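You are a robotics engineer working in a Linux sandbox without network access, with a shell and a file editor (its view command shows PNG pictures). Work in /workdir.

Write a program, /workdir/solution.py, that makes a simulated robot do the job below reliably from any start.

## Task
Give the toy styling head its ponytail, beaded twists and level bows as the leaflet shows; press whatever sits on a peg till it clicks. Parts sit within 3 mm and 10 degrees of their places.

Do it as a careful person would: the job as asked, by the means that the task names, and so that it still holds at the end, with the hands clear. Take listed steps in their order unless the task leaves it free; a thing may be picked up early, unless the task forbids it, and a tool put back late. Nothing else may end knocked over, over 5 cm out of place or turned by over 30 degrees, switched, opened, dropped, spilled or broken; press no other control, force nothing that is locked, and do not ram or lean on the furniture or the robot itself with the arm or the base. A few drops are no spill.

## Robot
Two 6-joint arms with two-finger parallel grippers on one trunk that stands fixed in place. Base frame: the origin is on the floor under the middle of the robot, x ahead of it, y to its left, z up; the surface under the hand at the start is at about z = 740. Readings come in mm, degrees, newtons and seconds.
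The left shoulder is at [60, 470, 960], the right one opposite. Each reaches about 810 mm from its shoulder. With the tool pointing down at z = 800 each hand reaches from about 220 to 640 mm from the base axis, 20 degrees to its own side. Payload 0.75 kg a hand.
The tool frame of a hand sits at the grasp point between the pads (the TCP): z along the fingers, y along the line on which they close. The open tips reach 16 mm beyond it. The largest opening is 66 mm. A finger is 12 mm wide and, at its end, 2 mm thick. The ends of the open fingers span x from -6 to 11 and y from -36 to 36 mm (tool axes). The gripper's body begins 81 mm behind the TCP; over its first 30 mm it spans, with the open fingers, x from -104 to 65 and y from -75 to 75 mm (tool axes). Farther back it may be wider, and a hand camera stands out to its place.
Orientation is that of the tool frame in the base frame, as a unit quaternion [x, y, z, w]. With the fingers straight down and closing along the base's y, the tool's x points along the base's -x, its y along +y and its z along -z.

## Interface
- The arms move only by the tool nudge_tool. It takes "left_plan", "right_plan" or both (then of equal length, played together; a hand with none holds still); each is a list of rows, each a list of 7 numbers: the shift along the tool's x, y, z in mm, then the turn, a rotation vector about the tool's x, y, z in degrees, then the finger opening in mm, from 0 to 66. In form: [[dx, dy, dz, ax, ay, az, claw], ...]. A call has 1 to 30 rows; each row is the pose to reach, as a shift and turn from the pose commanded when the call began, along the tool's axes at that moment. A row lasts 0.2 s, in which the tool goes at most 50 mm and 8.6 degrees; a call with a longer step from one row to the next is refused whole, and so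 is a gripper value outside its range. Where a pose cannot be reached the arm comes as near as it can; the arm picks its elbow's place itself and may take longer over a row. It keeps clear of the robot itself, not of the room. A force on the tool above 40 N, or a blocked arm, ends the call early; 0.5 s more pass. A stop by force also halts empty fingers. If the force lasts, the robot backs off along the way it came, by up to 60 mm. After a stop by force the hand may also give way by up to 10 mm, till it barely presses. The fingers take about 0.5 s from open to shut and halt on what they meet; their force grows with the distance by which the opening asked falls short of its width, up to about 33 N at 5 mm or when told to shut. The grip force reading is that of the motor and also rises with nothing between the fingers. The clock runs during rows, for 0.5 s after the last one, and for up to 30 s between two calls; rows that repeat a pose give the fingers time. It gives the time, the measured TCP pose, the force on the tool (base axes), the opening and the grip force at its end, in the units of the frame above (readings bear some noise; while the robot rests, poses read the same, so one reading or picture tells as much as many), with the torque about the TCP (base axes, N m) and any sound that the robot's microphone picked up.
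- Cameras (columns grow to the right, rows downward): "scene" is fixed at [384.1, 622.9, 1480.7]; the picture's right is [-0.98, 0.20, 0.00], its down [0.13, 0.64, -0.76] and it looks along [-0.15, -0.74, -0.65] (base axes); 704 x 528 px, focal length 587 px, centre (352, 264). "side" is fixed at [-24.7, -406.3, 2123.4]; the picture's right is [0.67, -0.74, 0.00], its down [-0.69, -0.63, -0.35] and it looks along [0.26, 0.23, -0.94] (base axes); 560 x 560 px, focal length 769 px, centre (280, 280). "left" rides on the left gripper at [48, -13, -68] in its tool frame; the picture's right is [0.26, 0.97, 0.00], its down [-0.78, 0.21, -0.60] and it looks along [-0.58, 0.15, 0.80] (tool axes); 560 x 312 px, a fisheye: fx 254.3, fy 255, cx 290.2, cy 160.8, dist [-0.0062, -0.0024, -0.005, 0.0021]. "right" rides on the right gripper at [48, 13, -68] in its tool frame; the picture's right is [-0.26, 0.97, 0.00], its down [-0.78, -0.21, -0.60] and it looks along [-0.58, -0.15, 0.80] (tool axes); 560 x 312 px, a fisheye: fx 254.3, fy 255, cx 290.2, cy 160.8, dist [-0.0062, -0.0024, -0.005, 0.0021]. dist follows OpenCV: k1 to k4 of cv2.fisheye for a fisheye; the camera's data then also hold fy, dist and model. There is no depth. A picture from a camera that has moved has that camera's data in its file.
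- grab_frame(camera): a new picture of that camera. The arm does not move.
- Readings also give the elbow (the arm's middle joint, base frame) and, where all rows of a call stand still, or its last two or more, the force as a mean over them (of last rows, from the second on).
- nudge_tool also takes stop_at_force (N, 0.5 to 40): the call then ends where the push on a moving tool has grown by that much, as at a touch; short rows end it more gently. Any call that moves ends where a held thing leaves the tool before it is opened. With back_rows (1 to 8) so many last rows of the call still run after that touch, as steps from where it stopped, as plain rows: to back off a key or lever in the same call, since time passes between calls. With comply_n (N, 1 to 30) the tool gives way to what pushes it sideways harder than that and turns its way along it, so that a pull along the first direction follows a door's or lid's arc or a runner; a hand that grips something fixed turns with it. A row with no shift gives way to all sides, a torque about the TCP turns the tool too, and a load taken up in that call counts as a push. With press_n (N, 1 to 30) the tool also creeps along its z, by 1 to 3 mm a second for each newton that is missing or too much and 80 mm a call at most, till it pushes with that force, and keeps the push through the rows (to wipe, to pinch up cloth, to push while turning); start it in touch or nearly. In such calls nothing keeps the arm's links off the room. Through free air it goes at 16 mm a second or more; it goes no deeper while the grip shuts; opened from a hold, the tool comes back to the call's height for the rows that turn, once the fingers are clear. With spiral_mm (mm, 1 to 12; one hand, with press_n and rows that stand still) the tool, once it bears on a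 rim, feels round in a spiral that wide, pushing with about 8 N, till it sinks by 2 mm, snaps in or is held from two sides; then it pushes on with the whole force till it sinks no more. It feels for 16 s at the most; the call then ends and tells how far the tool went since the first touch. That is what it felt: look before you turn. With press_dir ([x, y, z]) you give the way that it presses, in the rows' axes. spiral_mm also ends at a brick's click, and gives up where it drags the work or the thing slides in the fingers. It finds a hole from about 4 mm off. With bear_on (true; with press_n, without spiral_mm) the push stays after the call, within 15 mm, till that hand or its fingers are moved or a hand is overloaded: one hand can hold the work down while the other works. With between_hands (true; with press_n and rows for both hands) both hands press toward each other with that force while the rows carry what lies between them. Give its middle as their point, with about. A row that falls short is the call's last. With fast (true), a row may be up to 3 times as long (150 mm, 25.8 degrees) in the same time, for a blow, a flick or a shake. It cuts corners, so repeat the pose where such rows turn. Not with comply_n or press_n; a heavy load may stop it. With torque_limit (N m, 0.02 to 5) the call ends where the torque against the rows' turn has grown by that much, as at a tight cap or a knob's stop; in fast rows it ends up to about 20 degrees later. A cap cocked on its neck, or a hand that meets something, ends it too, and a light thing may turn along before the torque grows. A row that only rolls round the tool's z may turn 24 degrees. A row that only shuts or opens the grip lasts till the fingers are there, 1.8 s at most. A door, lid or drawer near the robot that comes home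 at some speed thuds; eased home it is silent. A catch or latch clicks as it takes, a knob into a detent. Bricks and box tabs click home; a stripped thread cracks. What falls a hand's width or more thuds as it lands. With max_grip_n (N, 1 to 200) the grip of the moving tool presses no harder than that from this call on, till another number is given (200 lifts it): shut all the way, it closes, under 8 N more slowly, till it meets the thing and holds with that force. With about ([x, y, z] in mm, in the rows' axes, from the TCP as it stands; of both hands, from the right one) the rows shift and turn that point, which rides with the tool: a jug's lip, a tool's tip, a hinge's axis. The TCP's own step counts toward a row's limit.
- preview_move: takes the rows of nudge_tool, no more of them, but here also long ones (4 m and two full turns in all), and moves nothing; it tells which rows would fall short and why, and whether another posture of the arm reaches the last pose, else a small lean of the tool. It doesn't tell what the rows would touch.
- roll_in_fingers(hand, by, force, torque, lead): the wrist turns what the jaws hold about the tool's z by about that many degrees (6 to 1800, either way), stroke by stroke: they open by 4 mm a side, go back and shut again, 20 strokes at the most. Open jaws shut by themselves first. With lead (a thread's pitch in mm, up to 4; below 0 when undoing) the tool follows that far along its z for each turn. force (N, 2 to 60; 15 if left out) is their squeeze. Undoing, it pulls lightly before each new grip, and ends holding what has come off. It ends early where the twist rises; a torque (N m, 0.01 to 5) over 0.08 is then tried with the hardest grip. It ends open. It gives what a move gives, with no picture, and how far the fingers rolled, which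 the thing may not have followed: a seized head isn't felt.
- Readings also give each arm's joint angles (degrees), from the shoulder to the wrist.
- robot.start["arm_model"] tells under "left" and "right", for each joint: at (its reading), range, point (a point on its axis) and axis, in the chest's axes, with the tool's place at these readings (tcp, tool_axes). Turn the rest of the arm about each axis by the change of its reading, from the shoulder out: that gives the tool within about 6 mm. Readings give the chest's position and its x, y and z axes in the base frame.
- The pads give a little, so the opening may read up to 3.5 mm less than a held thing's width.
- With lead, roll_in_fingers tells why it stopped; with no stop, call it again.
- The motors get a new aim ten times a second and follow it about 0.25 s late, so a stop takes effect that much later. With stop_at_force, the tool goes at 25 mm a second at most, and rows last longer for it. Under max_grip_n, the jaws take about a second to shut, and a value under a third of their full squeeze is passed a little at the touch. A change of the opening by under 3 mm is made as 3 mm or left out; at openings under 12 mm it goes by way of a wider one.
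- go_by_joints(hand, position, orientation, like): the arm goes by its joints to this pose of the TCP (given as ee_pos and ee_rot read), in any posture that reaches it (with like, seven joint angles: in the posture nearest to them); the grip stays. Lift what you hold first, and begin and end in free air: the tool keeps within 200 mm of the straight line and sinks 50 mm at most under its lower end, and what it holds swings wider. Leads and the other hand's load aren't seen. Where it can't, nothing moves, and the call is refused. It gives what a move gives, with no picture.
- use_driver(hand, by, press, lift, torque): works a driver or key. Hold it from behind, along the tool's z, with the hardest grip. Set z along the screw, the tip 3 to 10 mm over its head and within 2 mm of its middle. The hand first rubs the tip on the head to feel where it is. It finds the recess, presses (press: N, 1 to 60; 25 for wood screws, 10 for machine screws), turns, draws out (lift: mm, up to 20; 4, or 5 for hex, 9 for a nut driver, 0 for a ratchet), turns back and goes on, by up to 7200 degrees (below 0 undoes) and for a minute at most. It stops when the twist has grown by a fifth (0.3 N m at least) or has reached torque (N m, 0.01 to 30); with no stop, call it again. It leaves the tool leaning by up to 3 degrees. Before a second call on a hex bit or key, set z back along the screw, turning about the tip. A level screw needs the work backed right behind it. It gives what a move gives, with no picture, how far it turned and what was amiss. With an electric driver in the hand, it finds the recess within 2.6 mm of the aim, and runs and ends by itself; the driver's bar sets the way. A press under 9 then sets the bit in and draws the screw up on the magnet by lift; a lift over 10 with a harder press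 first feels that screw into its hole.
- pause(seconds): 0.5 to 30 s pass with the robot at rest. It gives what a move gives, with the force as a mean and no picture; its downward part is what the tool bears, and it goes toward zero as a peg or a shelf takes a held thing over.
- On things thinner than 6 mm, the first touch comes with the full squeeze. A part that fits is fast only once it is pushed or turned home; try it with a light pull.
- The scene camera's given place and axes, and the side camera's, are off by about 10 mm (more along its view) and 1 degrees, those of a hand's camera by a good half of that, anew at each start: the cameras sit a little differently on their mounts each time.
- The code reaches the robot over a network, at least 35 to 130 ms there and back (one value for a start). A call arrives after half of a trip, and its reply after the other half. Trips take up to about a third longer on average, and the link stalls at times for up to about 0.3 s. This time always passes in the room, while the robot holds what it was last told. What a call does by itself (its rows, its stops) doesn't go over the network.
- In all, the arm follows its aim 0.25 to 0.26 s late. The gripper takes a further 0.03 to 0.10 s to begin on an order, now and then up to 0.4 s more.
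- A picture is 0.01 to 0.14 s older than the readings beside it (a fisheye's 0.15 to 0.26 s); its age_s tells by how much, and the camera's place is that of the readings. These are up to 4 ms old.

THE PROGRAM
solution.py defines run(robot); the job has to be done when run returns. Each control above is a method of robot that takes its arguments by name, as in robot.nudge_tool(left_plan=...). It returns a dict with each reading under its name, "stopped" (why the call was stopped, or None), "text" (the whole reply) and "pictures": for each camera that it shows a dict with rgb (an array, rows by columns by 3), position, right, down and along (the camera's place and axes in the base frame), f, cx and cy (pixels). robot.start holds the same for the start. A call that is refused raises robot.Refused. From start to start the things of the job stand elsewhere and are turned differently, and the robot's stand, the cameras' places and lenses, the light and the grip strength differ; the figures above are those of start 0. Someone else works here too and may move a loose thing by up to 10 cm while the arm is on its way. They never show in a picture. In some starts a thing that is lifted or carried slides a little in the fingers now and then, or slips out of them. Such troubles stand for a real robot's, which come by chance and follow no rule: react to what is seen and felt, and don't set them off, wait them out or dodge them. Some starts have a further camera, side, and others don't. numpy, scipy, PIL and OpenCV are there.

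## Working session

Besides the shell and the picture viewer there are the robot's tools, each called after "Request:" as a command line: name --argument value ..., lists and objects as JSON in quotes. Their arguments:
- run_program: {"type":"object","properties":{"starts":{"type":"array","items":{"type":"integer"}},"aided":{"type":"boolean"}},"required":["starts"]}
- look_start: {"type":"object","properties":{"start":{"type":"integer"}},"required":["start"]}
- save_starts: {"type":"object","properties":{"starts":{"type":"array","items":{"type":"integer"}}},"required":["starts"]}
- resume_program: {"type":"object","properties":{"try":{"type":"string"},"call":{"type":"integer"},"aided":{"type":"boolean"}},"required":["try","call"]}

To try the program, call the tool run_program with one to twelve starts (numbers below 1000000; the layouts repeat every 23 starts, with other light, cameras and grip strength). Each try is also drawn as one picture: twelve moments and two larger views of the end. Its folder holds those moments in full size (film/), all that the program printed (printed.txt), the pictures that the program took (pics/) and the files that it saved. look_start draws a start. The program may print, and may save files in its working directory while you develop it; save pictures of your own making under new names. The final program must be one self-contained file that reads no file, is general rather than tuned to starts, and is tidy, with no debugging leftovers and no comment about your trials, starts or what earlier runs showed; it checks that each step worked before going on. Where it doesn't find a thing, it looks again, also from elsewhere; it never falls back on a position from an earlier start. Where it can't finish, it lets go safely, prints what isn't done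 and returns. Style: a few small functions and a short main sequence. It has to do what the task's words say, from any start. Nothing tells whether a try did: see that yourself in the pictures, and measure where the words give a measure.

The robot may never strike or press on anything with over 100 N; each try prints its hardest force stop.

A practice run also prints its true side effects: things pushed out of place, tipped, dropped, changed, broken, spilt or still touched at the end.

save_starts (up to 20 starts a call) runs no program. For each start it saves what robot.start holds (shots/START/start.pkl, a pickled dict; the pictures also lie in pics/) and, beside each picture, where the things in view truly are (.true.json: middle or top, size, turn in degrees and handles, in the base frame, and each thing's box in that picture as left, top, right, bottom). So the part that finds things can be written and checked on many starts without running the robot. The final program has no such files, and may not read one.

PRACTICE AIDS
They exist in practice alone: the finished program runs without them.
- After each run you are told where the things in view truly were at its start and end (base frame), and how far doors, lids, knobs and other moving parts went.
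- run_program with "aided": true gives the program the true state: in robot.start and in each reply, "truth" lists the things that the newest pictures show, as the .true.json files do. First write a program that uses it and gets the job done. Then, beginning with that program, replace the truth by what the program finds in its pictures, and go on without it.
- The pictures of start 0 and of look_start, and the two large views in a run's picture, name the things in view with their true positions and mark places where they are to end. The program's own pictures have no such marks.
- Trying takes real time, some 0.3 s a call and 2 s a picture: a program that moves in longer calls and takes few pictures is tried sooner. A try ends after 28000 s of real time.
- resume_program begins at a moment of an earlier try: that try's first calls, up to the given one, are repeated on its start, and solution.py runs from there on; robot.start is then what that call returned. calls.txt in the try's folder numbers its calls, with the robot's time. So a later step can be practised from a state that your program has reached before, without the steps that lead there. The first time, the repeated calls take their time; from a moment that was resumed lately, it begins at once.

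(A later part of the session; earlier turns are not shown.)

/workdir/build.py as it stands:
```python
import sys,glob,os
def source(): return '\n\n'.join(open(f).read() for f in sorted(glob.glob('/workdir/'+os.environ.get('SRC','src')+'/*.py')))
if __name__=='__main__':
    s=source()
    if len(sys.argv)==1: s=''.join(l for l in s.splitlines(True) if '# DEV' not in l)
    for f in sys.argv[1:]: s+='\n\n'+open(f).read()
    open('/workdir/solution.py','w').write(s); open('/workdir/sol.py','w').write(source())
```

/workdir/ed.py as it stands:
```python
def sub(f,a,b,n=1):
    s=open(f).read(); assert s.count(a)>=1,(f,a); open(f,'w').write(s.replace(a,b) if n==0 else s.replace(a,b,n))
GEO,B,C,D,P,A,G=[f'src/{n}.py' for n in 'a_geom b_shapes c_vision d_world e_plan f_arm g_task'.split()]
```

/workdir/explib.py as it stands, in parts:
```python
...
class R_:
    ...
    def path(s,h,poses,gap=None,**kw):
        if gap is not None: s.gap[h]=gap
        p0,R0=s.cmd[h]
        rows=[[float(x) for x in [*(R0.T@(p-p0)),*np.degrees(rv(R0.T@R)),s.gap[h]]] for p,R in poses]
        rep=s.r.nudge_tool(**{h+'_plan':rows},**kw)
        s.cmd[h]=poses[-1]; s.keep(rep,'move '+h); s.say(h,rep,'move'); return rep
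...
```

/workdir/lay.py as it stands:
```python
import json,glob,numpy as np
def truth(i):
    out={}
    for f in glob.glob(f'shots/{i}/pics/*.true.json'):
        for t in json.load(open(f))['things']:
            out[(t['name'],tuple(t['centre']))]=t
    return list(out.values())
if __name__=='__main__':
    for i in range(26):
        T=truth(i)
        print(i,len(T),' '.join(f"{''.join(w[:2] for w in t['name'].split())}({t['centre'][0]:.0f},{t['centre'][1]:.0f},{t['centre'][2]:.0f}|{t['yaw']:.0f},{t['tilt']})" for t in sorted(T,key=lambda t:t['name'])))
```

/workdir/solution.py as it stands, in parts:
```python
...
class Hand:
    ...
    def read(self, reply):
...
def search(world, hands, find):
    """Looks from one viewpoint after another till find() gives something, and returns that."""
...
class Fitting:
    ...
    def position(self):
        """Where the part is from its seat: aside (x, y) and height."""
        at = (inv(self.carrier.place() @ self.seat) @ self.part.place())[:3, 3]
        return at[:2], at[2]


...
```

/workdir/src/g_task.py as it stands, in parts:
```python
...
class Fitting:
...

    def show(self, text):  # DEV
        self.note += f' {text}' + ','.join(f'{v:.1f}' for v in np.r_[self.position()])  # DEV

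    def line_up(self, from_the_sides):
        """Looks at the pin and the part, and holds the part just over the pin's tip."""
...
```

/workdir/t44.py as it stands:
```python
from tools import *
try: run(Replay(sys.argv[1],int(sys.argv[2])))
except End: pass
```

```bash
cd /workdir && python3 - <<'EOF'
import sys; sys.path.insert(0,'/workdir')
from ed import *
s=open(G).read()
i=s.index("    def show(self, text):  # DEV")
print(repr(s[i-60:i+200]))
sub(G,"""np.r_[self.position()])  # DEV

    def line_up""","""np.r_[self.position()])  # DEV
    def line_up""")
EOF
python3 build.py && python3 - <<'EOF'
import ast,re,collections
src=open('/workdir/solution.py').read(); t=ast.parse(src)
words=collections.Counter(re.findall(r'[A-Za-z_]\w*',src))
for n in ast.walk(t):
    if isinstance(n,(ast.FunctionDef,ast.ClassDef)) and words[n.name]<2: print('unused',n.name)
    if isinstance(n,ast.FunctionDef):
        st={x.id for x in ast.walk(n) if isinstance(x,ast.Name) and isinstance(x.ctx,ast.Store)}|{a.arg for a in n.args.args}
        ld={x.id for x in ast.walk(n) if isinstance(x,ast.Name) and isinstance(x.ctx,ast.Load)}
        if st-ld-{'_','self'}: print(n.name,st-ld-{'_','self'})
for n in t.body:
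    if isinstance(n,ast.Assign):
        for x in ast.walk(n.targets[0]):
            if isinstance(x,ast.Name) and words[x.id]<2: print('unused',x.id)
print([ (i+1,l) for i,l in enumerate(src.splitlines()) if re.search(r'DEV|print\(|open\(|truth|trial|start \d',l)])
print(re.findall(r'\n\n\n    .*',src), re.findall(r'\n\n\n\n.*',src))
EOF
timeout 550 python3 t44.py 23:72 262 2>&1 | tail -30
```

```text
') @ self.part.place())[:3, 3]\n        return at[:2], at[2]\n\n    def show(self, text):  # DEV\n        self.note += f\' {text}\' + \',\'.join(f\'{v:.1f}\' for v in np.r_[self.position()])  # DEV\n\n    def line_up(self, from_the_sides):\n        """Looks at the pin and t'
[(1501, "            print(f'{step.part}: {setback}')"), (1522, '        print(f\'Not done: {", ".join(step.part for step in steps)}. The {steps[0].part}: {trouble}.\')')]
[] []
   at [0.3 0.4 1. ] fit 0.84 gap -1.2 held 0.86 [-0.1  0.7  0.7] [-0.  0.  0.]
   fit 0.70 0.00 lined 0.4,-0.5,11.9 (0.3,-0.2,9.5 p0.5,1.1,3.5 down -0.0,0.3,3.2 15N(18) 0.1,0.7,1.9 tool [ 1.6 -0.6 -1.1]
   left 0.77 0.71 [ 0.  -0.   0.2  0.3  0.4 -0. ]
scrunchie left 0.4 tilt 28  # 74
   at [ 0.3  1.  -0.7] fit 1.00 gap -2.1 held 0.98 [ 0.1 -0.   0. ] [ 0.  0. -0.]
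   fit 0.98 0.00 lined -0.3,0.9,45.2 down -0.3,-0.4,1.7 tool [ 2.   0.1 -2.2]
   left 1.00 1.00 [-0.2 -0.3  0.   0.3 -0.2  0. ]
ring left 1.2 tilt 28  # 105
   at [0.2 0.7 0.9] fit 1.00 gap -0.7 held 1.00 [0.1 0.  0.2] [-0.  0. -0.]
   fit 1.00 0.00 lined -0.1,-0.9,30.2 down 1.0,-0.4,2.9 tool [ 1.3 -0.7 -2.8]
   left 1.00 1.00 [ 0.6 -0.1  0.1  0.2  0.2  0. ]
puff right 5.2 tilt 44  # 133
   at [0.  1.  1.2] fit 0.88 gap -3.4 held 0.94 [-0.  -0.   0.3] [0. 1. 0.]
puff: the part cannot be brought there as it is held
   left 0.94 1.00 [ 1.5 -1.9  0.   0.   0.   0. ]
puff left 0.5 tilt 28  # 151
   at [-1.7  0.4  0.4] fit 0.98 gap -3.1 held 0.98 [-0.2  0.2  0.3] [ 0. -1.  0.]
   fit 0.54 0.00 lined 0.5,0.8,10.0 (-0.2,0.7,8.5 p0.7,-0.2,2.2 down 0.6,-0.6,2.3 20N(22) 0.2,-0.6,0.7 tool [ 0.1 -0.3 -0.6]
   left 0.67 0.54 [-0.  -0.   0.   0.5 -0.4 -0. ]
pink twist right 23.3 tilt -75 relay # 179
   at [ 0.5 -1.  -0. ] fit 0.94 gap -0.1 held 0.98 [-0.3  0.2  0.3] [-0.  3.  0.]
   left 0.97 1.02 [ 3.3  3.  -1.4  1.4 -1.6  0. ]
pink twist left 1.9 tilt 60  # 199
   at [-0.2  0.4 -0.7] fit 0.95 gap -0.6 held 0.96 [-0.2  0.4 -0.2] [ 0. -1.  0.]
   fit 0.74 0.25 lined 0.9,0.6,11.8 (1.1,0.3,8.4 p-1.1,0.2,4.4 down -0.3,0.0,1.6 15N(13) -0.7,0.4,0.5 tool [-0.2  0.2 -0.8]
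   left 0.77 1.14 [-0.1  0.1 -0.1  0.2 -0.1 -0.1]
blue twist right 3.0 tilt 75  # 227
   at [-0.9 -0.2  1.3] fit 0.93 gap -0.6 held 0.92 [-0.9  0.   0.8] [0. 0. 0.]
   fit 0.69 0.95 lined 0.7,-0.5,12.2 (1.4,-0.5,9.7 X1.6,-0.5,9.6 (0.7,-0.4,8.1 p-1.1,-0.3,4.4 down -0.7,-0.4,2.3 20N(23) -1.5,-0.2,0.3 tool [ 0.1  0.6 -1.6]
replay ends at 263 nudge_tool
```

```bash
cd /workdir && python3 build.py && rm -rf src_024 && cp -r src src_024 && md5sum solution.py && python3 -c "
import random
s=[random.SystemRandom().randrange(100,1000000) for _ in range(12)]
print(s,[x%23 for x in s])"; cat tools.py | head -80
```

```text
e449cf47dcefa9f6aa0a879c0d8221b0  solution.py
[948991, 874391, 608393, 700047, 167470, 436196, 168402, 104111, 586446, 252230, 387006, 952222] [11, 0, 20, 19, 7, 1, 19, 13, 15, 12, 8, 22]
import os; os.environ['OMP_NUM_THREADS']='1'; os.environ['OPENBLAS_NUM_THREADS']='1'
import build,sys,time,pickle,glob; exec(compile(build.source(),'sol.py','exec')); open('/workdir/sol.py','w').write(build.source())
_d=open('/workdir/dev.py').read(); exec(_d[_d.index('def rel('):])
from lay import truth
from mont import mont
np.set_printoptions(suppress=True,linewidth=200,precision=2)
HEAD={0:(378,-100),3:(478,100),4:(428,0),9:(428,-100),10:(478,50),12:(478,-50),18:(478,-150)}
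for L,p in (((1,2,11,14,19,22),(428,-150)),((5,13),(478,-100)),((6,15),(378,-100)),((7,8,17,20),(428,-50)),((16,21),(428,50))):
    for i in L: HEAD[i]=p
NM={'ponytail stem':'stem','pink toy scrunchie':'scrunchie','yellow ponytail ring':'ring','curly hair puff':'puff','green toy bow':'bow'}
def short(n): return NM.get(n) or n.split()[0]+' '+n.split()[-1]
def tpose(t):
    n=short(t['name']); sh=SHAPES[n]; x,y,_=t['centre']
    if sh.lies: return shift(x,y,TABLE)@turn('z',t['yaw']-(90 if n=='stem' else 0))@shift(20-t['size'][2]/2)@sh.rest
    return shift(x,y,TABLE)@turn('z',t['yaw']+90)
def tparts(i): return [(short(t['name']),tpose(t)) for t in truth(i%23) if short(t['name']) in SHAPES]
def make(i):
    w=World(); w.put(w.head,None,shift(*HEAD[i%23],TABLE),np.ones(6))
    for n,T in tparts(i):
        w.put(next(p for p in w.missing() if p.name==n),None,T,np.ones(6))
    return w
def errors(w,i):
    T=tparts(i); out=[]
    for p in w.parts:
        if not p.known: out.append(p.name+':?'); continue
        if p.parent: continue
        d=min((t for n,t in T if n==p.name),key=lambda t:norm(t[:3,3]-p.pose[:3,3]))
        e=p.pose[:3,3]-d[:3,3]; s=f'{p.name[:2]+p.name.split()[-1][:2]}:{e[0]:.0f},{e[1]:.0f}'
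        if p.shape.lies or not p.shape.round: a=to_vector(p.pose@inv(d))[5]; s+=f'/{(a+90)%180-90 if not p.shape.round else a:.0f}'
        out.append(s)
    return ' '.join(out)
def overlay(world,camera,picture,rgb,sc=2,text=''):
    im=cv2.resize((255*(rgb[...,::-1]/255.)**.75).astype(np.uint8),None,fx=sc,fy=sc,interpolation=cv2.INTER_CUBIC)
    outs,_=world.view(camera,picture,[(b,b.place()) for b in world.things if b.known])
    for b,O in outs.items():
        col=(0,255,255) if b.fit and b.fit>SEEN else (0,0,255)
        for o in O:
            for u in np.round(((o.pixels+.5)*sc-.5)*16).astype(int): cv2.circle(im,tuple(map(int,u)),12,col,-1,cv2.LINE_AA,4)
        if O and b.fit is not None: cv2.putText(im,f'{b.fit*10:.0f}',tuple(map(int,O[0].pixels.max(0)*sc)),0,.4,(255,0,0),1)
    cv2.putText(im,text,(3,14),0,.5,(0,255,255),1)
    return im
class End(BaseException): pass
class Replay:
    class Refused(Exception): pass
    def __init__(s,run,last=10**9):
        run=str(run).split(':')+['*']; s.dir=glob.glob(f'/workdir/runs/{int(run[0]):03d}_start{run[1]}')[0]; s.no=int(s.dir.split('start')[1].split('_')[0]); s.log=pickle.load(open(s.dir+'/log.pkl','rb')); s.start=s.log[0][2]; s.n=0; s.last=last
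        F=sorted((f for f in glob.glob(s.dir+'/pics/*.png') if '/000_' not in f),key=lambda f:int(f.split('/')[-1].split('_')[0])); s.files=dict(zip([i for i,e in enumerate(s.log) if e[0]=='grab_frame'],F))
    def __getattr__(s,name):
        def call(**kw):
            s.n+=1
            if s.n>=len(s.log) or s.n>s.last or s.log[s.n][0]!=name: print('replay ends at',s.n,name); raise End
            rep=s.log[s.n][2]
            if name=='grab_frame':
                c=kw['camera']; s.rgb=cv2.imread(s.files[s.n])[...,::-1].copy(); rep=dict(rep,pictures={c:dict(rep['pictures'][c],rgb=s.rgb)})
            return rep
        return call
EASEL={i:(162.5,-124,0) for i in range(23)}; EASEL.update({0:(160.5,-136,0),10:(131.4,-116.6,-1.3),13:(146.7,-123.4,-.3),14:(156.5,-135,0),17:(141.4,-117,-2.6),21:(156.7,-121.6,1.4),22:(143.8,-104.5,-2.8)})
def true_easel(i): x,y,a=EASEL[i%23]; return shift(*HEAD[i%23],TABLE)@shift(x,y)@turn('z',a)@turn('y',28.5)
```

Request:
run_program --starts '[948991,874391,608393,700047,167470,436196,168402,104111,586446,252230,387006,952222]' --aided false

```text
start 948991: the program ran to its end; ended at 930 s after 568 calls; force stops 0; side effects: none; picture: runs/024_start948991/film.png
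truly, at the start (base frame, mm): pink toy scrunchie middle [309.0, -151.0, 747.0], turned -171.0 degrees; yellow ponytail ring middle [298.0, 46.0, 746.0], turned 151.0 degrees; white hair bead middle [338.0, -260.0, 748.0], turned 3.0 degrees; purple hair bead middle [265.0, -282.0, 748.0], turned -87.0 degrees; white hair bead middle [365.0, 35.0, 748.0], turned -130.0 degrees; purple hair bead middle [462.0, 7.0, 748.0], turned -87.0 degrees; ponytail stem middle [497.0, -280.0, 751.0], turned -96.0 degrees; curly hair puff middle [263.0, -422.0, 763.0], turned 128.0 degrees; pink banded hair twist middle [399.0, -54.0, 750.0], turned -171.0 degrees; pink ball bobble middle [468.0, 101.0, 751.0], turned -108.0 degrees; blue banded hair twist middle [411.0, -414.0, 750.0], turned 24.0 degrees; blue ball bobble middle [322.0, -88.0, 751.0], turned -15.0 degrees; green toy bow middle [534.0, -226.0, 748.0], turned -131.0 degrees; green toy bow middle [430.0, -335.0, 748.0], turned 21.0 degrees; floral chest drawer middle [398.0, 447.0, 780.0], turned -87.0 degrees; floral chest drawer middle [398.0, 537.0, 780.0], turned -95.0 degrees
truly, at the end (base frame, mm): pink toy scrunchie middle [428.0, -150.0, 916.0], turned -155.0 degrees; yellow ponytail ring middle [427.0, -151.0, 930.0], turned 1.0 degrees; white hair bead middle [439.0, -214.0, 899.0], turned 127.0 degrees; purple hair bead middle [441.0, -225.0, 909.0], turned -20.0 degrees; white hair bead middle [439.0, -88.0, 899.0], turned 13.0 degrees; purple hair bead middle [441.0, -77.0, 909.0], turned -37.0 degrees; ponytail stem middle [428.0, -151.0, 928.0], turned 45.0 degrees; curly hair puff middle [428.0, -151.0, 968.0], turned 52.0 degrees; pink banded hair twist middle [440.0, -85.0, 903.0],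 turned 178.0 degrees; pink ball bobble middle [444.0, -61.0, 924.0], turned -126.0 degrees; blue banded hair twist middle [440.0, -217.0, 903.0], turned -103.0 degrees; blue ball bobble middle [444.0, -241.0, 924.0], turned -82.0 degrees; green toy bow middle [380.0, -184.0, 879.0], turned -52.0 degrees; green toy bow middle [380.0, -118.0, 879.0], turned 52.0 degrees; slotted parts rack middle [503.0, 522.0, 747.0], turned -90.0 degrees
pink bobble: the part does not go onto its pin

start 874391: the program ran to its end; ended at 813 s after 492 calls; force stops 0; side effects: none; picture: runs/024_start874391/film.png
truly, at the start (base frame, mm): pink toy scrunchie middle [296.0, -195.0, 747.0], turned -14.0 degrees; yellow ponytail ring middle [496.0, 11.0, 746.0], turned 81.0 degrees; white hair bead middle [263.0, -292.0, 748.0], turned 105.0 degrees; purple hair bead middle [262.0, 87.0, 748.0], turned -123.0 degrees; white hair bead middle [310.0, 126.0, 748.0], turned 135.0 degrees; purple hair bead middle [237.0, -44.0, 748.0], turned 88.0 degrees; ponytail stem middle [479.0, -156.0, 751.0], turned -60.0 degrees; curly hair puff middle [384.0, -245.0, 763.0], turned -83.0 degrees; pink banded hair twist middle [365.0, 158.0, 750.0], turned -110.0 degrees; pink ball bobble middle [435.0, 192.0, 751.0], turned 39.0 degrees; blue banded hair twist middle [430.0, -347.0, 750.0], turned -166.0 degrees; blue ball bobble middle [348.0, -4.0, 751.0], turned 139.0 degrees; green toy bow middle [523.0, 153.0, 748.0], turned -62.0 degrees; green toy bow middle [356.0, -359.0, 748.0], turned 78.0 degrees
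truly, at the end (base frame, mm): pink toy scrunchie middle [379.0, -101.0, 916.0], turned 2.0 degrees; yellow ponytail ring middle [379.0, -101.0, 930.0], turned 82.0 degrees; white hair bead middle [390.0, -164.0, 899.0], turned -177.0 degrees; purple hair bead middle [391.0, -26.0, 909.0], turned 139.0 degrees; white hair bead middle [389.0, -38.0, 899.0], turned 12.0 degrees; purple hair bead middle [391.0, -175.0, 909.0], turned 98.0 degrees; ponytail stem middle [378.0, -101.0, 928.0], turned -138.0 degrees; curly hair puff middle [378.0, -101.0, 968.0], turned 68.0 degrees; pink banded hair twist middle [390.0, -35.0, 903.0], turned -179.0 degrees; pink ball bobble middle [394.0, -11.0, 924.0], turned -104.0 degrees; blue banded hair twist middle [390.0, -166.0, 903.0], turned -61.0 degrees; blue ball bobble middle [394.0, -191.0, 924.0], turned 44.0 degrees; green toy bow middle [330.0, -68.0, 879.0], turned 52.0 degrees; green toy bow middle [330.0, -134.0, 879.0], turned 128.0 degrees; grooved mirror post middle [453.0, 472.0, 790.0], turned 90.0 degrees; acrylic mirror pane middle [453.0, 572.0, 780.0], turned -90.0 degrees

start 608393: the program ran to its end; ended at 929 s after 515 calls; force stops 1, the hardest at 40 N; side effects: none; picture: runs/024_start608393/film.png
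truly, at the start (base frame, mm): pink toy scrunchie middle [290.0, -184.0, 747.0], turned -172.0 degrees; yellow ponytail ring middle [402.0, 77.0, 746.0], turned 51.0 degrees; white hair bead middle [531.0, -117.0, 748.0], turned -66.0 degrees; purple hair bead middle [329.0, 107.0, 748.0], turned -18.0 degrees; white hair bead middle [395.0, 132.0, 748.0], turned 77.0 degrees; purple hair bead middle [401.0, -215.0, 748.0], turned -166.0 degrees; ponytail stem middle [472.0, 156.0, 751.0], turned 19.0 degrees; curly hair puff middle [499.0, -224.0, 763.0], turned 39.0 degrees; pink banded hair twist middle [288.0, -112.0, 750.0], turned -87.0 degrees; pink ball bobble middle [461.0, 95.0, 751.0], turned -140.0 degrees; blue banded hair twist middle [406.0, -169.0, 750.0], turned -15.0 degrees; blue ball bobble middle [353.0, -276.0, 751.0], turned -153.0 degrees; green toy bow middle [248.0, 82.0, 748.0], turned 67.0 degrees; green toy bow middle [458.0, -320.0, 748.0], turned -179.0 degrees
truly, at the end (base frame, mm): pink toy scrunchie middle [428.0, -50.0, 916.0], turned 8.0 degrees; yellow ponytail ring middle [428.0, -51.0, 930.0], turned 97.0 degrees; white hair bead middle [439.0, -114.0, 899.0], turned 138.0 degrees; purple hair bead middle [441.0, 24.0, 909.0], turned -159.0 degrees; white hair bead middle [439.0, 12.0, 899.0], turned 89.0 degrees; purple hair bead middle [441.0, -125.0, 909.0], turned -81.0 degrees; ponytail stem middle [428.0, -51.0, 928.0], turned -15.0 degrees; curly hair puff middle [428.0, -51.0, 968.0], turned -65.0 degrees; pink banded hair twist middle [440.0, 15.0, 903.0], turned 173.0 degrees; pink ball bobble middle [444.0, 39.0, 924.0], turned 35.0 degrees; blue banded hair twist middle [440.0, -116.0, 903.0], turned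 -82.0 degrees; blue ball bobble middle [444.0, -141.0, 924.0], turned -107.0 degrees; green toy bow middle [380.0, -18.0, 879.0], turned -128.0 degrees; green toy bow middle [380.0, -84.0, 879.0], turned 128.0 degrees; floral chest drawer middle [398.0, 547.0, 780.0], turned -87.0 degrees; gold drawer knob middle [303.0, 567.0, 749.0], turned -90.0 degrees
blue twist: the part is no longer where it was
blue twist: the part is no longer where it was

start 700047: the program ran to its end; ended at 977 s after 536 calls; force stops 0; side effects: none; picture: runs/024_start700047/film.png
truly, at the start (base frame, mm): pink toy scrunchie middle [333.0, -322.0, 747.0], turned 170.0 degrees; yellow ponytail ring middle [416.0, 5.0, 746.0], turned 72.0 degrees; white hair bead middle [325.0, -256.0, 748.0], turned 148.0 degrees; purple hair bead middle [349.0, -18.0, 748.0], turned -24.0 degrees; white hair bead middle [554.0, -227.0, 748.0], turned -134.0 degrees; purple hair bead middle [329.0, -414.0, 748.0], turned 77.0 degrees; ponytail stem middle [275.0, 52.0, 751.0], turned -158.0 degrees; curly hair puff middle [279.0, -177.0, 763.0], turned 55.0 degrees; pink banded hair twist middle [388.0, 101.0, 750.0], turned -139.0 degrees; pink ball bobble middle [279.0, -66.0, 751.0], turned -139.0 degrees; blue banded hair twist middle [443.0, -364.0, 750.0], turned -170.0 degrees; blue ball bobble middle [501.0, -458.0, 751.0], turned -107.0 degrees; green toy bow middle [502.0, -45.0, 748.0], turned -175.0 degrees; green toy bow middle [490.0, -290.0, 748.0], turned 153.0 degrees; leaflet middle [687.0, -276.0, 873.0], turned -90.0 degrees
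truly, at the end (base frame, mm): pink toy scrunchie middle [428.0, -151.0, 916.0], turned -85.0 degrees; yellow ponytail ring middle [428.0, -152.0, 930.0], turned 12.0 degrees; white hair bead middle [439.0, -214.0, 899.0], turned -120.0 degrees; purple hair bead middle [441.0, -77.0, 909.0], turned 132.0 degrees; white hair bead middle [439.0, -88.0, 899.0], turned -140.0 degrees; purple hair bead middle [441.0, -225.0, 909.0], turned 138.0 degrees; ponytail stem middle [428.0, -151.0, 928.0], turned 61.0 degrees; curly hair puff middle [428.0, -151.0, 968.0], turned -111.0 degrees; pink banded hair twist middle [440.0, -85.0, 903.0], turned 170.0 degrees; pink ball bobble middle [444.0, -61.0, 924.0], turned -1.0 degrees; blue banded hair twist middle [440.0, -217.0, 903.0], turned -170.0 degrees; blue ball bobble middle [444.0, -241.0, 924.0], turned -3.0 degrees; green toy bow middle [380.0, -184.0, 879.0], turned 128.0 degrees; green toy bow middle [380.0, -118.0, 879.0], turned -128.0 degrees; floral chest drawer middle [398.0, 447.0, 780.0], turned -87.0 degrees; grooved mirror post middle [503.0, 422.0, 790.0], turned 90.0 degrees
purple bead: the part is no longer where it was

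start 167470: the program ran to its end; ended at 778 s after 445 calls; force stops 0; side effects: none; picture: runs/024_start167470/film.png
truly, at the start (base frame, mm): pink toy scrunchie middle [399.0, -298.0, 747.0], turned -86.0 degrees; yellow ponytail ring middle [300.0, 198.0, 746.0], turned -158.0 degrees; white hair bead middle [501.0, -284.0, 748.0], turned 78.0 degrees; purple hair bead middle [337.0, -271.0, 748.0], turned 108.0 degrees; white hair bead middle [363.0, 62.0, 748.0], turned 128.0 degrees; purple hair bead middle [491.0, 144.0, 748.0], turned 127.0 degrees; ponytail stem middle [379.0, 135.0, 751.0], turned 134.0 degrees; curly hair puff middle [305.0, -115.0, 763.0], turned -17.0 degrees; pink banded hair twist middle [491.0, -213.0, 750.0], turned 108.0 degrees; pink ball bobble middle [451.0, 212.0, 751.0], turned 134.0 degrees; blue banded hair twist middle [537.0, -132.0, 750.0], turned 118.0 degrees; blue ball bobble middle [389.0, -223.0, 751.0], turned -125.0 degrees; green toy bow middle [514.0, 60.0, 748.0], turned 27.0 degrees; green toy bow middle [468.0, -361.0, 748.0], turned 52.0 degrees
truly, at the end (base frame, mm): pink toy scrunchie middle [428.0, -50.0, 916.0], turned 80.0 degrees; yellow ponytail ring middle [429.0, -52.0, 930.0], turned 22.0 degrees; white hair bead middle [439.0, -114.0, 899.0], turned -156.0 degrees; purple hair bead middle [441.0, -125.0, 909.0], turned 171.0 degrees; white hair bead middle [439.0, 12.0, 899.0], turned -33.0 degrees; purple hair bead middle [441.0, 23.0, 909.0], turned -59.0 degrees; ponytail stem middle [428.0, -51.0, 928.0], turned 76.0 degrees; curly hair puff middle [428.0, -51.0, 968.0], turned -107.0 degrees; pink banded hair twist middle [440.0, 15.0, 903.0],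 turned 115.0 degrees; pink ball bobble middle [444.0, 39.0, 924.0], turned 137.0 degrees; blue banded hair twist middle [440.0, -117.0, 903.0], turned -126.0 degrees; blue ball bobble middle [444.0, -141.0, 924.0], turned -16.0 degrees; green toy bow middle [380.0, -18.0, 879.0], turned -128.0 degrees; green toy bow middle [380.0, -84.0, 879.0], turned 128.0 degrees; floral chest drawer middle [398.0, 547.0, 780.0], turned -87.0 degrees; gold drawer knob middle [303.0, 567.0, 749.0], turned -90.0 degrees

start 436196: the program ran to its end; ended at 979 s after 551 calls; force stops 0; side effects: none; picture: runs/024_start436196/film.png
truly, at the start (base frame, mm): pink toy scrunchie middle [327.0, -355.0, 747.0], turned 97.0 degrees; yellow ponytail ring middle [316.0, -191.0, 746.0], turned -83.0 degrees; white hair bead middle [462.0, -364.0, 748.0], turned -8.0 degrees; purple hair bead middle [299.0, 107.0, 748.0], turned -12.0 degrees; white hair bead middle [255.0, -59.0, 748.0], turned -142.0 degrees; purple hair bead middle [350.0, -245.0, 748.0], turned -167.0 degrees; ponytail stem middle [381.0, 28.0, 751.0], turned -150.0 degrees; curly hair puff middle [479.0, -291.0, 763.0], turned -54.0 degrees; pink banded hair twist middle [601.0, 115.0, 750.0], turned -148.0 degrees; pink ball bobble middle [511.0, -50.0, 751.0], turned -136.0 degrees; blue banded hair twist middle [521.0, -451.0, 750.0], turned 12.0 degrees; blue ball bobble middle [256.0, -383.0, 751.0], turned -114.0 degrees; green toy bow middle [440.0, 45.0, 748.0], turned -95.0 degrees; green toy bow middle [505.0, -204.0, 748.0], turned -14.0 degrees; leaflet middle [687.0, -276.0, 873.0], turned -90.0 degrees
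truly, at the end (base frame, mm): pink toy scrunchie middle [428.0, -151.0, 916.0], turned 38.0 degrees; yellow ponytail ring middle [429.0, -150.0, 930.0], turned 143.0 degrees; white hair bead middle [439.0, -214.0, 899.0], turned 13.0 degrees; purple hair bead middle [441.0, -77.0, 909.0], turned -114.0 degrees; white hair bead middle [439.0, -88.0, 899.0], turned 9.0 degrees; purple hair bead middle [441.0, -225.0, 909.0], turned -25.0 degrees; ponytail stem middle [428.0, -151.0, 928.0], turned 59.0 degrees; curly hair puff middle [428.0, -151.0, 968.0], turned -69.0 degrees; pink banded hair twist middle [440.0, -85.0, 903.0], turned 102.0 degrees; pink ball bobble middle [444.0, -61.0, 924.0], turned -42.0 degrees; blue banded hair twist middle [440.0, -217.0, 903.0], turned 179.0 degrees; blue ball bobble middle [444.0, -241.0, 924.0], turned -71.0 degrees; green toy bow middle [380.0, -118.0, 879.0], turned 51.0 degrees; green toy bow middle [380.0, -184.0, 879.0], turned -52.0 degrees; floral chest drawer middle [398.0, 627.0, 780.0], turned -86.0 degrees; grooved mirror post middle [503.0, 622.0, 790.0], turned -90.0 degrees

start 168402: the program ran to its end; ended at 1245 s after 696 calls; force stops 0; side effects: none; picture: runs/024_start168402/film.png
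truly, at the start (base frame, mm): pink toy scrunchie middle [333.0, -322.0, 747.0], turned 170.0 degrees; yellow ponytail ring middle [416.0, 5.0, 746.0], turned 72.0 degrees; white hair bead middle [325.0, -256.0, 748.0], turned 148.0 degrees; purple hair bead middle [349.0, -18.0, 748.0], turned -24.0 degrees; white hair bead middle [554.0, -227.0, 748.0], turned -134.0 degrees; purple hair bead middle [329.0, -414.0, 748.0], turned 77.0 degrees; ponytail stem middle [275.0, 52.0, 751.0], turned -158.0 degrees; curly hair puff middle [279.0, -177.0, 763.0], turned 55.0 degrees; pink banded hair twist middle [388.0, 101.0, 750.0], turned -139.0 degrees; pink ball bobble middle [279.0, -66.0, 751.0], turned -139.0 degrees; blue banded hair twist middle [443.0, -364.0, 750.0], turned -170.0 degrees; blue ball bobble middle [501.0, -458.0, 751.0], turned -107.0 degrees; green toy bow middle [502.0, -45.0, 748.0], turned -175.0 degrees; green toy bow middle [490.0, -290.0, 748.0], turned 153.0 degrees
truly, at the end (base frame, mm): pink toy scrunchie middle [428.0, -151.0, 916.0], turned -84.0 degrees; yellow ponytail ring middle [429.0, -151.0, 930.0], turned 12.0 degrees; white hair bead middle [439.0, -214.0, 899.0], turned -92.0 degrees; purple hair bead middle [441.0, -77.0, 909.0], turned 133.0 degrees; white hair bead middle [440.0, -88.0, 899.0], turned -140.0 degrees; purple hair bead middle [441.0, -225.0, 909.0], turned 123.0 degrees; ponytail stem middle [428.0, -151.0, 928.0], turned 60.0 degrees; curly hair puff middle [428.0, -151.0, 968.0], turned 100.0 degrees; pink banded hair twist middle [440.0, -85.0, 903.0], turned 170.0 degrees; pink ball bobble middle [444.0, -61.0, 924.0], turned -2.0 degrees; blue banded hair twist middle [440.0, -217.0, 903.0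], turned -170.0 degrees; blue ball bobble middle [444.0, -241.0, 924.0], turned -3.0 degrees; green toy bow middle [502.0, -45.0, 748.0], turned -175.0 degrees; green toy bow middle [380.0, -118.0, 879.0], turned -129.0 degrees; floral chest drawer middle [398.0, 447.0, 780.0], turned -87.0 degrees; gold drawer knob middle [303.0, 467.0, 749.0], turned -90.0 degrees
bow: the part does not go onto its pin
Not done: bow. The bow: it is nowhere to be seen, or out of reach.

start 104111: the program ran to its end; ended at 850 s after 485 calls; force stops 0; side effects: none; picture: runs/024_start104111/film.png
truly, at the start (base frame, mm): pink toy scrunchie middle [401.0, -258.0, 747.0], turned -68.0 degrees; yellow ponytail ring middle [385.0, 160.0, 746.0], turned 78.0 degrees; white hair bead middle [535.0, -264.0, 748.0], turned -170.0 degrees; purple hair bead middle [536.0, 33.0, 748.0], turned -48.0 degrees; white hair bead middle [415.0, 27.0, 748.0], turned 72.0 degrees; purple hair bead middle [493.0, -266.0, 748.0], turned -141.0 degrees; ponytail stem middle [463.0, 197.0, 751.0], turned 124.0 degrees; curly hair puff middle [325.0, -360.0, 763.0], turned 168.0 degrees; pink banded hair twist middle [349.0, -52.0, 750.0], turned 156.0 degrees; pink ball bobble middle [641.0, 187.0, 751.0], turned 133.0 degrees; blue banded hair twist middle [567.0, -322.0, 750.0], turned 0.0 degrees; blue ball bobble middle [512.0, -366.0, 751.0], turned -122.0 degrees; green toy bow middle [327.0, -108.0, 748.0], turned 172.0 degrees; green toy bow middle [380.0, -159.0, 748.0], turned -130.0 degrees
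truly, at the end (base frame, mm): pink toy scrunchie middle [478.0, -100.0, 916.0], turned 111.0 degrees; yellow ponytail ring middle [479.0, -101.0, 930.0], turned -39.0 degrees; white hair bead middle [489.0, -164.0, 899.0], turned -178.0 degrees; purple hair bead middle [491.0, -27.0, 909.0], turned 59.0 degrees; white hair bead middle [489.0, -38.0, 899.0], turned 83.0 degrees; purple hair bead middle [491.0, -175.0, 909.0], turned -6.0 degrees; ponytail stem middle [478.0, -101.0, 928.0], turned 61.0 degrees; curly hair puff middle [478.0, -101.0, 968.0], turned -42.0 degrees; pink banded hair twist middle [490.0, -35.0, 903.0], turned 104.0 degrees; pink ball bobble middle [494.0, -11.0, 924.0], turned -143.0 degrees; blue banded hair twist middle [490.0, -167.0, 903.0], turned -171.0 degrees; blue ball bobble middle [494.0, -191.0, 924.0], turned -106.0 degrees; green toy bow middle [430.0, -68.0, 879.0], turned -128.0 degrees; green toy bow middle [430.0, -134.0, 879.0], turned 128.0 degrees; floral chest drawer middle [448.0, 497.0, 780.0], turned -87.0 degrees; gold drawer knob middle [353.0, 517.0, 749.0], turned -90.0 degrees

start 586446: the program ran to its end; ended at 935 s after 513 calls; force stops 0; side effects: none; picture: runs/024_start586446/film.png
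truly, at the start (base frame, mm): pink toy scrunchie middle [223.0, -234.0, 747.0], turned -162.0 degrees; yellow ponytail ring middle [265.0, -126.0, 746.0], turned 174.0 degrees; white hair bead middle [246.0, -408.0, 748.0], turned -167.0 degrees; purple hair bead middle [315.0, 29.0, 748.0], turned -31.0 degrees; white hair bead middle [211.0, 116.0, 748.0], turned 6.0 degrees; purple hair bead middle [349.0, -315.0, 748.0], turned -13.0 degrees; ponytail stem middle [445.0, 93.0, 751.0], turned 50.0 degrees; curly hair puff middle [444.0, -282.0, 763.0], turned -163.0 degrees; pink banded hair twist middle [319.0, -216.0, 750.0], turned -44.0 degrees; pink ball bobble middle [448.0, 12.0, 751.0], turned -122.0 degrees; blue banded hair twist middle [281.0, -312.0, 750.0], turned -72.0 degrees; blue ball bobble middle [453.0, -70.0, 751.0], turned 163.0 degrees; green toy bow middle [301.0, -25.0, 748.0], turned -29.0 degrees; green toy bow middle [457.0, -178.0, 748.0], turned -102.0 degrees; leaflet middle [637.0, -226.0, 873.0], turned -90.0 degrees
truly, at the end (base frame, mm): pink toy scrunchie middle [379.0, -101.0, 916.0], turned 153.0 degrees; yellow ponytail ring middle [379.0, -100.0, 930.0], turned -95.0 degrees; white hair bead middle [390.0, -164.0, 899.0], turned -116.0 degrees; purple hair bead middle [391.0, -27.0, 909.0], turned -163.0 degrees; white hair bead middle [390.0, -38.0, 899.0], turned -107.0 degrees; purple hair bead middle [391.0, -175.0, 909.0], turned 20.0 degrees; ponytail stem middle [378.0, -101.0, 928.0], turned -30.0 degrees; curly hair puff middle [378.0, -101.0, 968.0], turned -73.0 degrees; pink banded hair twist middle [390.0, -35.0, 903.0], turned -180.0 degrees; pink ball bobble middle [394.0, -11.0, 924.0], turned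 10.0 degrees; blue banded hair twist middle [390.0, -167.0, 903.0], turned -59.0 degrees; blue ball bobble middle [394.0, -191.0, 924.0], turned 155.0 degrees; green toy bow middle [330.0, -68.0, 879.0], turned 51.0 degrees; green toy bow middle [330.0, -134.0, 879.0], turned -51.0 degrees; slotted parts rack middle [453.0, 572.0, 747.0], turned -90.0 degrees; white two-by-two brick middle [307.0, -664.0, 752.0], turned 86.0 degrees
pink twist: the part is no longer where it was
pink twist: the part is no longer where it was
blue twist: the part is no longer where it was
blue twist: the part is no longer where it was
white bead: the part is no longer where it was
white bead: the part is no longer where it was
white bead: the part is no longer where it was
white bead: the part is no longer where it was
purple bead: the part is no longer where it was

start 252230: the program ran to its end; ended at 929 s after 529 calls; force stops 0; side effects: none; picture: runs/024_start252230/film.png
truly, at the start (base frame, mm): pink toy scrunchie middle [429.0, -286.0, 747.0], turned 30.0 degrees; yellow ponytail ring middle [586.0, 168.0, 746.0], turned 82.0 degrees; white hair bead middle [529.0, -310.0, 748.0], turned 121.0 degrees; purple hair bead middle [425.0, -226.0, 748.0], turned 92.0 degrees; white hair bead middle [567.0, -166.0, 748.0], turned 109.0 degrees; purple hair bead middle [342.0, -117.0, 748.0], turned -164.0 degrees; ponytail stem middle [568.0, 93.0, 751.0], turned 12.0 degrees; curly hair puff middle [521.0, -234.0, 763.0], turned -122.0 degrees; pink banded hair twist middle [359.0, 219.0, 750.0], turned -103.0 degrees; pink ball bobble middle [513.0, 103.0, 751.0], turned -27.0 degrees; blue banded hair twist middle [304.0, -344.0, 750.0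], turned -10.0 degrees; blue ball bobble middle [596.0, -59.0, 751.0], turned 43.0 degrees; green toy bow middle [360.0, -205.0, 748.0], turned 4.0 degrees; green toy bow middle [448.0, -356.0, 748.0], turned 52.0 degrees
truly, at the end (base frame, mm): pink toy scrunchie middle [478.0, -50.0, 916.0], turned -165.0 degrees; yellow ponytail ring middle [478.0, -51.0, 930.0], turned 38.0 degrees; white hair bead middle [489.0, -114.0, 899.0], turned -108.0 degrees; purple hair bead middle [491.0, -125.0, 909.0], turned 178.0 degrees; white hair bead middle [489.0, 12.0, 899.0], turned -139.0 degrees; purple hair bead middle [491.0, 23.0, 909.0], turned -73.0 degrees; ponytail stem middle [478.0, -51.0, 928.0], turned 46.0 degrees; curly hair puff middle [478.0, -51.0, 968.0], turned 147.0 degrees; pink banded hair twist middle [490.0, 15.0, 903.0], turned -180.0 degrees; pink ball bobble middle [494.0, 39.0, 924.0], turned 107.0 degrees; blue banded hair twist middle [490.0, -117.0, 903.0], turned -58.0 degrees; blue ball bobble middle [494.0, -141.0, 924.0], turned -125.0 degrees; green toy bow middle [430.0, -84.0, 879.0], turned -52.0 degrees; green toy bow middle [430.0, -18.0, 879.0], turned 52.0 degrees; floral chest drawer middle [448.0, 547.0, 780.0], turned -87.0 degrees; gold drawer knob middle [353.0, 567.0, 749.0], turned -90.0 degrees
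pink twist: the part is no longer where it was
pink twist: the part is no longer where it was
pink twist: the part is no longer where it was
pink twist: the part is no longer where it was
white bead: the part is no longer where it was
white bead: the part is no longer where it was
white bead: the part is no longer where it was

start 387006: the program ran to its end; ended at 742 s after 455 calls; force stops 0; side effects: none; picture: runs/024_start387006/film.png
truly, at the start (base frame, mm): pink toy scrunchie middle [315.0, -325.0, 747.0], turned -86.0 degrees; yellow ponytail ring middle [361.0, -155.0, 746.0], turned 100.0 degrees; white hair bead middle [541.0, 28.0, 748.0], turned 120.0 degrees; purple hair bead middle [479.0, 253.0, 748.0], turned 85.0 degrees; white hair bead middle [388.0, 131.0, 748.0], turned -54.0 degrees; purple hair bead middle [300.0, -238.0, 748.0], turned 152.0 degrees; ponytail stem middle [362.0, 243.0, 751.0], turned 148.0 degrees; curly hair puff middle [322.0, -23.0, 763.0], turned -102.0 degrees; pink banded hair twist middle [557.0, 184.0, 750.0], turned 94.0 degrees; pink ball bobble middle [410.0, 70.0, 751.0], turned -102.0 degrees; blue banded hair twist middle [498.0, -163.0, 750.0], turned -9.0 degrees; blue ball bobble middle [338.0, -101.0, 751.0], turned 151.0 degrees; green toy bow middle [498.0, 89.0, 748.0], turned -101.0 degrees; green toy bow middle [511.0, -228.0, 748.0], turned 114.0 degrees
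truly, at the end (base frame, mm): pink toy scrunchie middle [428.0, -51.0, 916.0], turned 156.0 degrees; yellow ponytail ring middle [429.0, -50.0, 930.0], turned 27.0 degrees; white hair bead middle [439.0, -114.0, 899.0], turned -7.0 degrees; purple hair bead middle [441.0, 24.0, 909.0], turned -86.0 degrees; white hair bead middle [439.0, 12.0, 899.0], turned -49.0 degrees; purple hair bead middle [441.0, -125.0, 909.0], turned -151.0 degrees; ponytail stem middle [428.0, -51.0, 928.0], turned 165.0 degrees; curly hair puff middle [428.0, -51.0, 968.0], turned -41.0 degrees; pink banded hair twist middle [440.0, 15.0, 903.0], turned 170.0 degrees; pink ball bobble middle [444.0, 39.0, 924.0], turned 84.0 degrees; blue banded hair twist middle [440.0, -116.0, 903.0], turned -170.0 degrees; blue ball bobble middle [444.0, -141.0, 924.0], turned -10.0 degrees; green toy bow middle [380.0, -18.0, 879.0], turned 51.0 degrees; green toy bow middle [380.0, -84.0, 879.0], turned -51.0 degrees; floral chest drawer middle [398.0, 547.0, 780.0], turned -87.0 degrees; gold drawer knob middle [303.0, 567.0, 749.0], turned -90.0 degrees
stem: the part is no longer where it was
white bead: the part is no longer where it was

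start 952222: the program ran to its end; ended at 760 s after 459 calls; force stops 0; side effects: none; picture: runs/024_start952222/film.png
truly, at the start (base frame, mm): pink toy scrunchie middle [300.0, -297.0, 747.0], turned -115.0 degrees; yellow ponytail ring middle [279.0, -58.0, 746.0], turned 28.0 degrees; white hair bead middle [477.0, -291.0, 748.0], turned 40.0 degrees; purple hair bead middle [418.0, 124.0, 748.0], turned -28.0 degrees; white hair bead middle [452.0, 48.0, 748.0], turned -60.0 degrees; purple hair bead middle [360.0, -23.0, 748.0], turned 113.0 degrees; ponytail stem middle [372.0, 41.0, 751.0], turned 130.0 degrees; curly hair puff middle [282.0, -177.0, 763.0], turned -40.0 degrees; pink banded hair twist middle [514.0, -99.0, 750.0], turned -15.0 degrees; pink ball bobble middle [292.0, 6.0, 751.0], turned 132.0 degrees; blue banded hair twist middle [410.0, -333.0, 750.0], turned -29.0 degrees; blue ball bobble middle [430.0, -398.0, 751.0], turned 41.0 degrees; green toy bow middle [445.0, -26.0, 748.0], turned -157.0 degrees; green toy bow middle [529.0, -225.0, 748.0], turned 79.0 degrees; leaflet middle [668.0, -259.0, 873.0], turned -93.0 degrees
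truly, at the end (base frame, mm): pink toy scrunchie middle [428.0, -150.0, 916.0], turned 4.0 degrees; yellow ponytail ring middle [429.0, -151.0, 930.0], turned 9.0 degrees; white hair bead middle [439.0, -214.0, 899.0], turned 171.0 degrees; purple hair bead middle [441.0, -77.0, 909.0], turned 143.0 degrees; white hair bead middle [440.0, -88.0, 899.0], turned -30.0 degrees; purple hair bead middle [441.0, -225.0, 909.0], turned 5.0 degrees; ponytail stem middle [428.0, -151.0, 928.0], turned 59.0 degrees; curly hair puff middle [428.0, -151.0, 968.0], turned 155.0 degrees; pink banded hair twist middle [440.0, -85.0, 903.0], turned 177.0 degrees; pink ball bobble middle [444.0, -61.0, 924.0], turned -44.0 degrees; blue banded hair twist middle [440.0, -217.0, 903.0], turned -123.0 degrees; blue ball bobble middle [444.0, -241.0, 924.0], turned 53.0 degrees; green toy bow middle [380.0, -118.0, 879.0], turned 51.0 degrees; green toy bow middle [380.0, -184.0, 879.0], turned 128.0 degrees; floral chest drawer middle [398.0, 447.0, 780.0], turned -87.0 degrees; gold drawer knob middle [303.0, 467.0, 749.0], turned -90.0 degrees
```

View /workdir/runs/024_start168402/film.png

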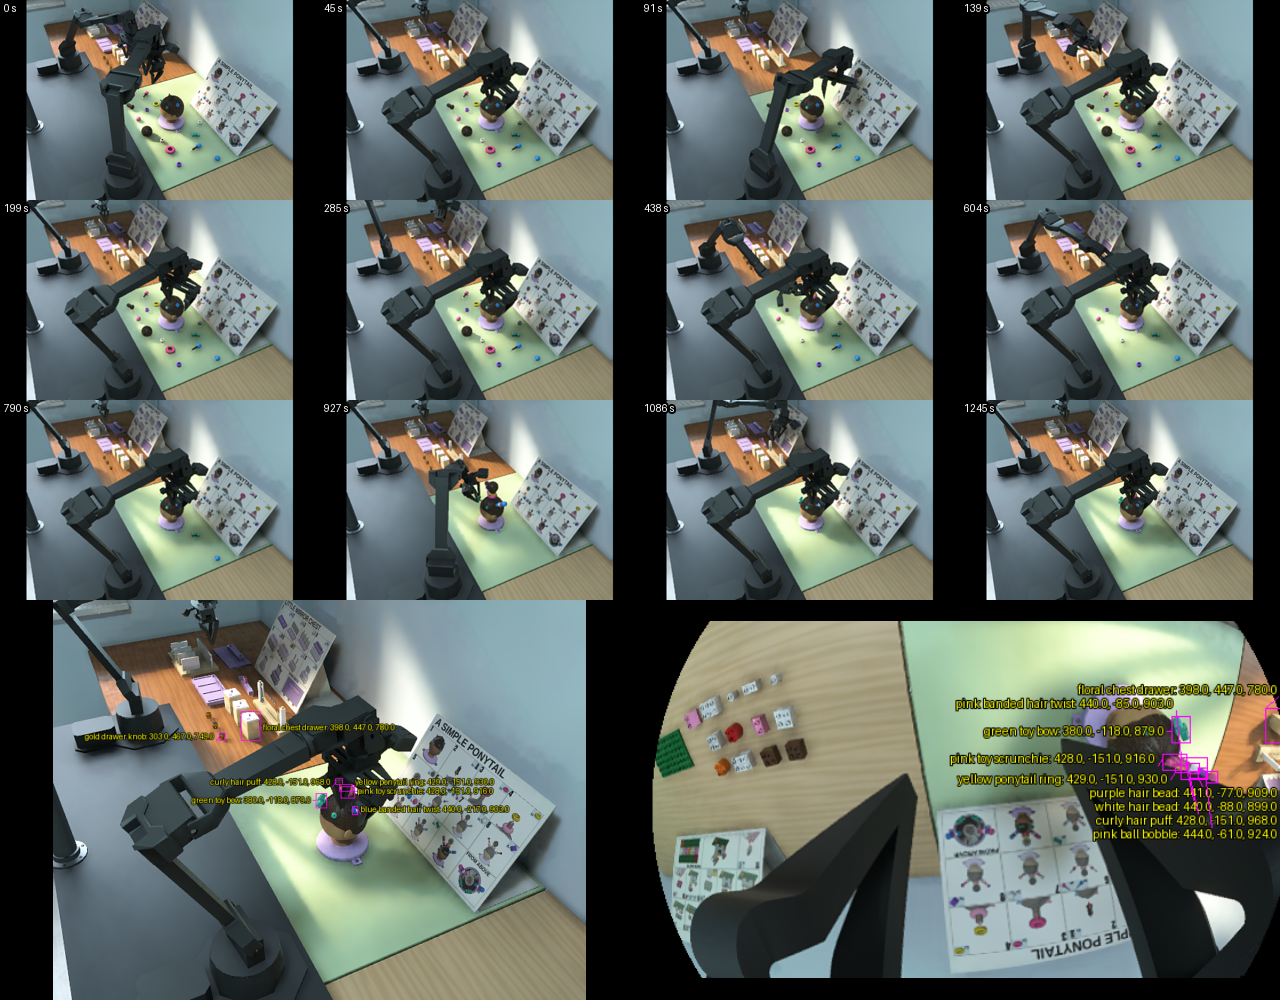

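```bash
cd /workdir && ls runs/024_start168402 && ls runs/024_start168402/pics | wc -l && ls runs/024_start168402/pics | tail -8 && sed -n 1,12p runs/024_start168402/calls.txt | cut -c1-250 && cat dev.py && cat mont.py && cat runs/024_start168402/pics/$(ls runs/024_start168402/pics | grep json | tail -1)
```

```text
calls.txt
film
film.png
pics
printed.txt
solution.py
394
745_left.json
745_left.png
748_right.json
748_right.png
750_right.json
750_right.png
752_right.json
752_right.png
1 2.2 s go_by_joints
2 3.8 s go_by_joints
3 7.0 s nudge_tool
4 7.1 s grab_frame
5 12.7 s nudge_tool
6 13.5 s nudge_tool
7 13.6 s grab_frame
8 17.4 s nudge_tool
9 17.4 s grab_frame
10 22.2 s nudge_tool
11 22.3 s grab_frame
12 25.1 s nudge_tool
import pickle as _pk, time as _tm
np.set_printoptions(suppress=True,linewidth=200,precision=2)
class Dev:
    def __init__(s,robot):
        s.r=robot; s.start=robot.start; s.Refused=robot.Refused; s.log=[('start',{},s.strip(robot.start))]; s.n=0
    def strip(s,rep):
        rep=dict(rep)
        if rep.get('pictures'): rep['pictures']={c:{k:v for k,v in p.items() if k!='rgb'} for c,p in rep['pictures'].items()}
        return rep
    def __getattr__(s,name):
        def call(**kw):
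            s.n+=1
            try: rep=getattr(s.r,name)(**kw)
            except s.Refused as e:
                s.log.append((name,kw,{'refused':str(e)})); print('#',s.n,'REFUSED',name,e); raise
            s.log.append((name,kw,s.strip(rep)))
            if rep.get('stopped'): rep_s=rep['stopped'].split(':')[-1].split(';')[0][:60]
            extra=[l for l in rep.get('text','').split('\n') if name!='grab_frame' and l and not l.startswith(('left_','right_','chest','t:','left joints','right joints','stop'))]
            extra=[l[:150] for l in extra if l!='heard: snap']
            if extra or rep.get('stopped'): print('#',s.n,name[:5],rep.get('stopped') and rep_s,*extra)
            return rep
        return call
    def save(s): _pk.dump(s.log,open('log.pkl','wb'))
_run=run
def run(robot):
    d=Dev(robot); t0=_tm.time(); c0=_tm.process_time()
    import builtins,sys,io; buf=io.StringIO(); out=sys.stdout; sys.stdout=buf
    try: _run(d)
    finally:
        sys.stdout=out; d.save(); open('notes.txt','w').write(buf.getvalue()); print(*[l for l in buf.getvalue().splitlines() if l.startswith('Not done')],'calls',d.n,'real',round(_tm.time()-t0),'cpu',round(_tm.process_time()-c0))
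def rel(world,a,b,seat=np.eye(4)):
    n=len(world.covariance); T=inv(a.place())@b.place(); R=b.sensitivity(n)-adjoint(inv(T))@a.sensitivity(n)
    return np.sqrt(np.diag(R@world.covariance@R.T)).round(1)
import sys,cv2,numpy as np
def mont(files,out,cols=2,scale=1.0,crop=None,label=True):
    ims=[]
    for f in files:
        im=cv2.imread(f) if isinstance(f,str) else f
        if crop: im=im[crop[1]:crop[3],crop[0]:crop[2]]
        im=cv2.resize(im,None,fx=scale,fy=scale,interpolation=cv2.INTER_CUBIC if scale>1 else cv2.INTER_AREA)
        if label and isinstance(f,str): cv2.putText(im,f.split('/')[-1][:-4],(3,14),0,.5,(0,255,255),1)
        ims.append(im)
    H=max(i.shape[0] for i in ims);W=max(i.shape[1] for i in ims)
    ims=[cv2.copyMakeBorder(i,0,H-i.shape[0],0,W-i.shape[1],cv2.BORDER_CONSTANT) for i in ims]
    while len(ims)%cols: ims.append(np.zeros_like(ims[0]))
    cv2.imwrite(out,np.vstack([np.hstack(ims[i:i+cols]) for i in range(0,len(ims),cols)]))
if __name__=='__main__':
    a=sys.argv[1:]; crop=None
    if a[2].count(',')==3: crop=list(map(int,a.pop(2).split(',')))
    mont(a[2:],'v/a.png',int(a[0]),float(a[1]),crop)
{"position": [227.3, -156.3, 984.2], "right": [-0.8261, 0.2922, -0.4818], "down": [0.2378, 0.9559, 0.1721], "along": [0.5109, 0.0277, -0.8593], "f": 254.3, "cx": 290.2, "cy": 160.8, "fy": 255.0, "dist": [-0.0062, -0.0024, -0.005, 0.0021], "model": "fisheye", "age_s": 0.205}
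```

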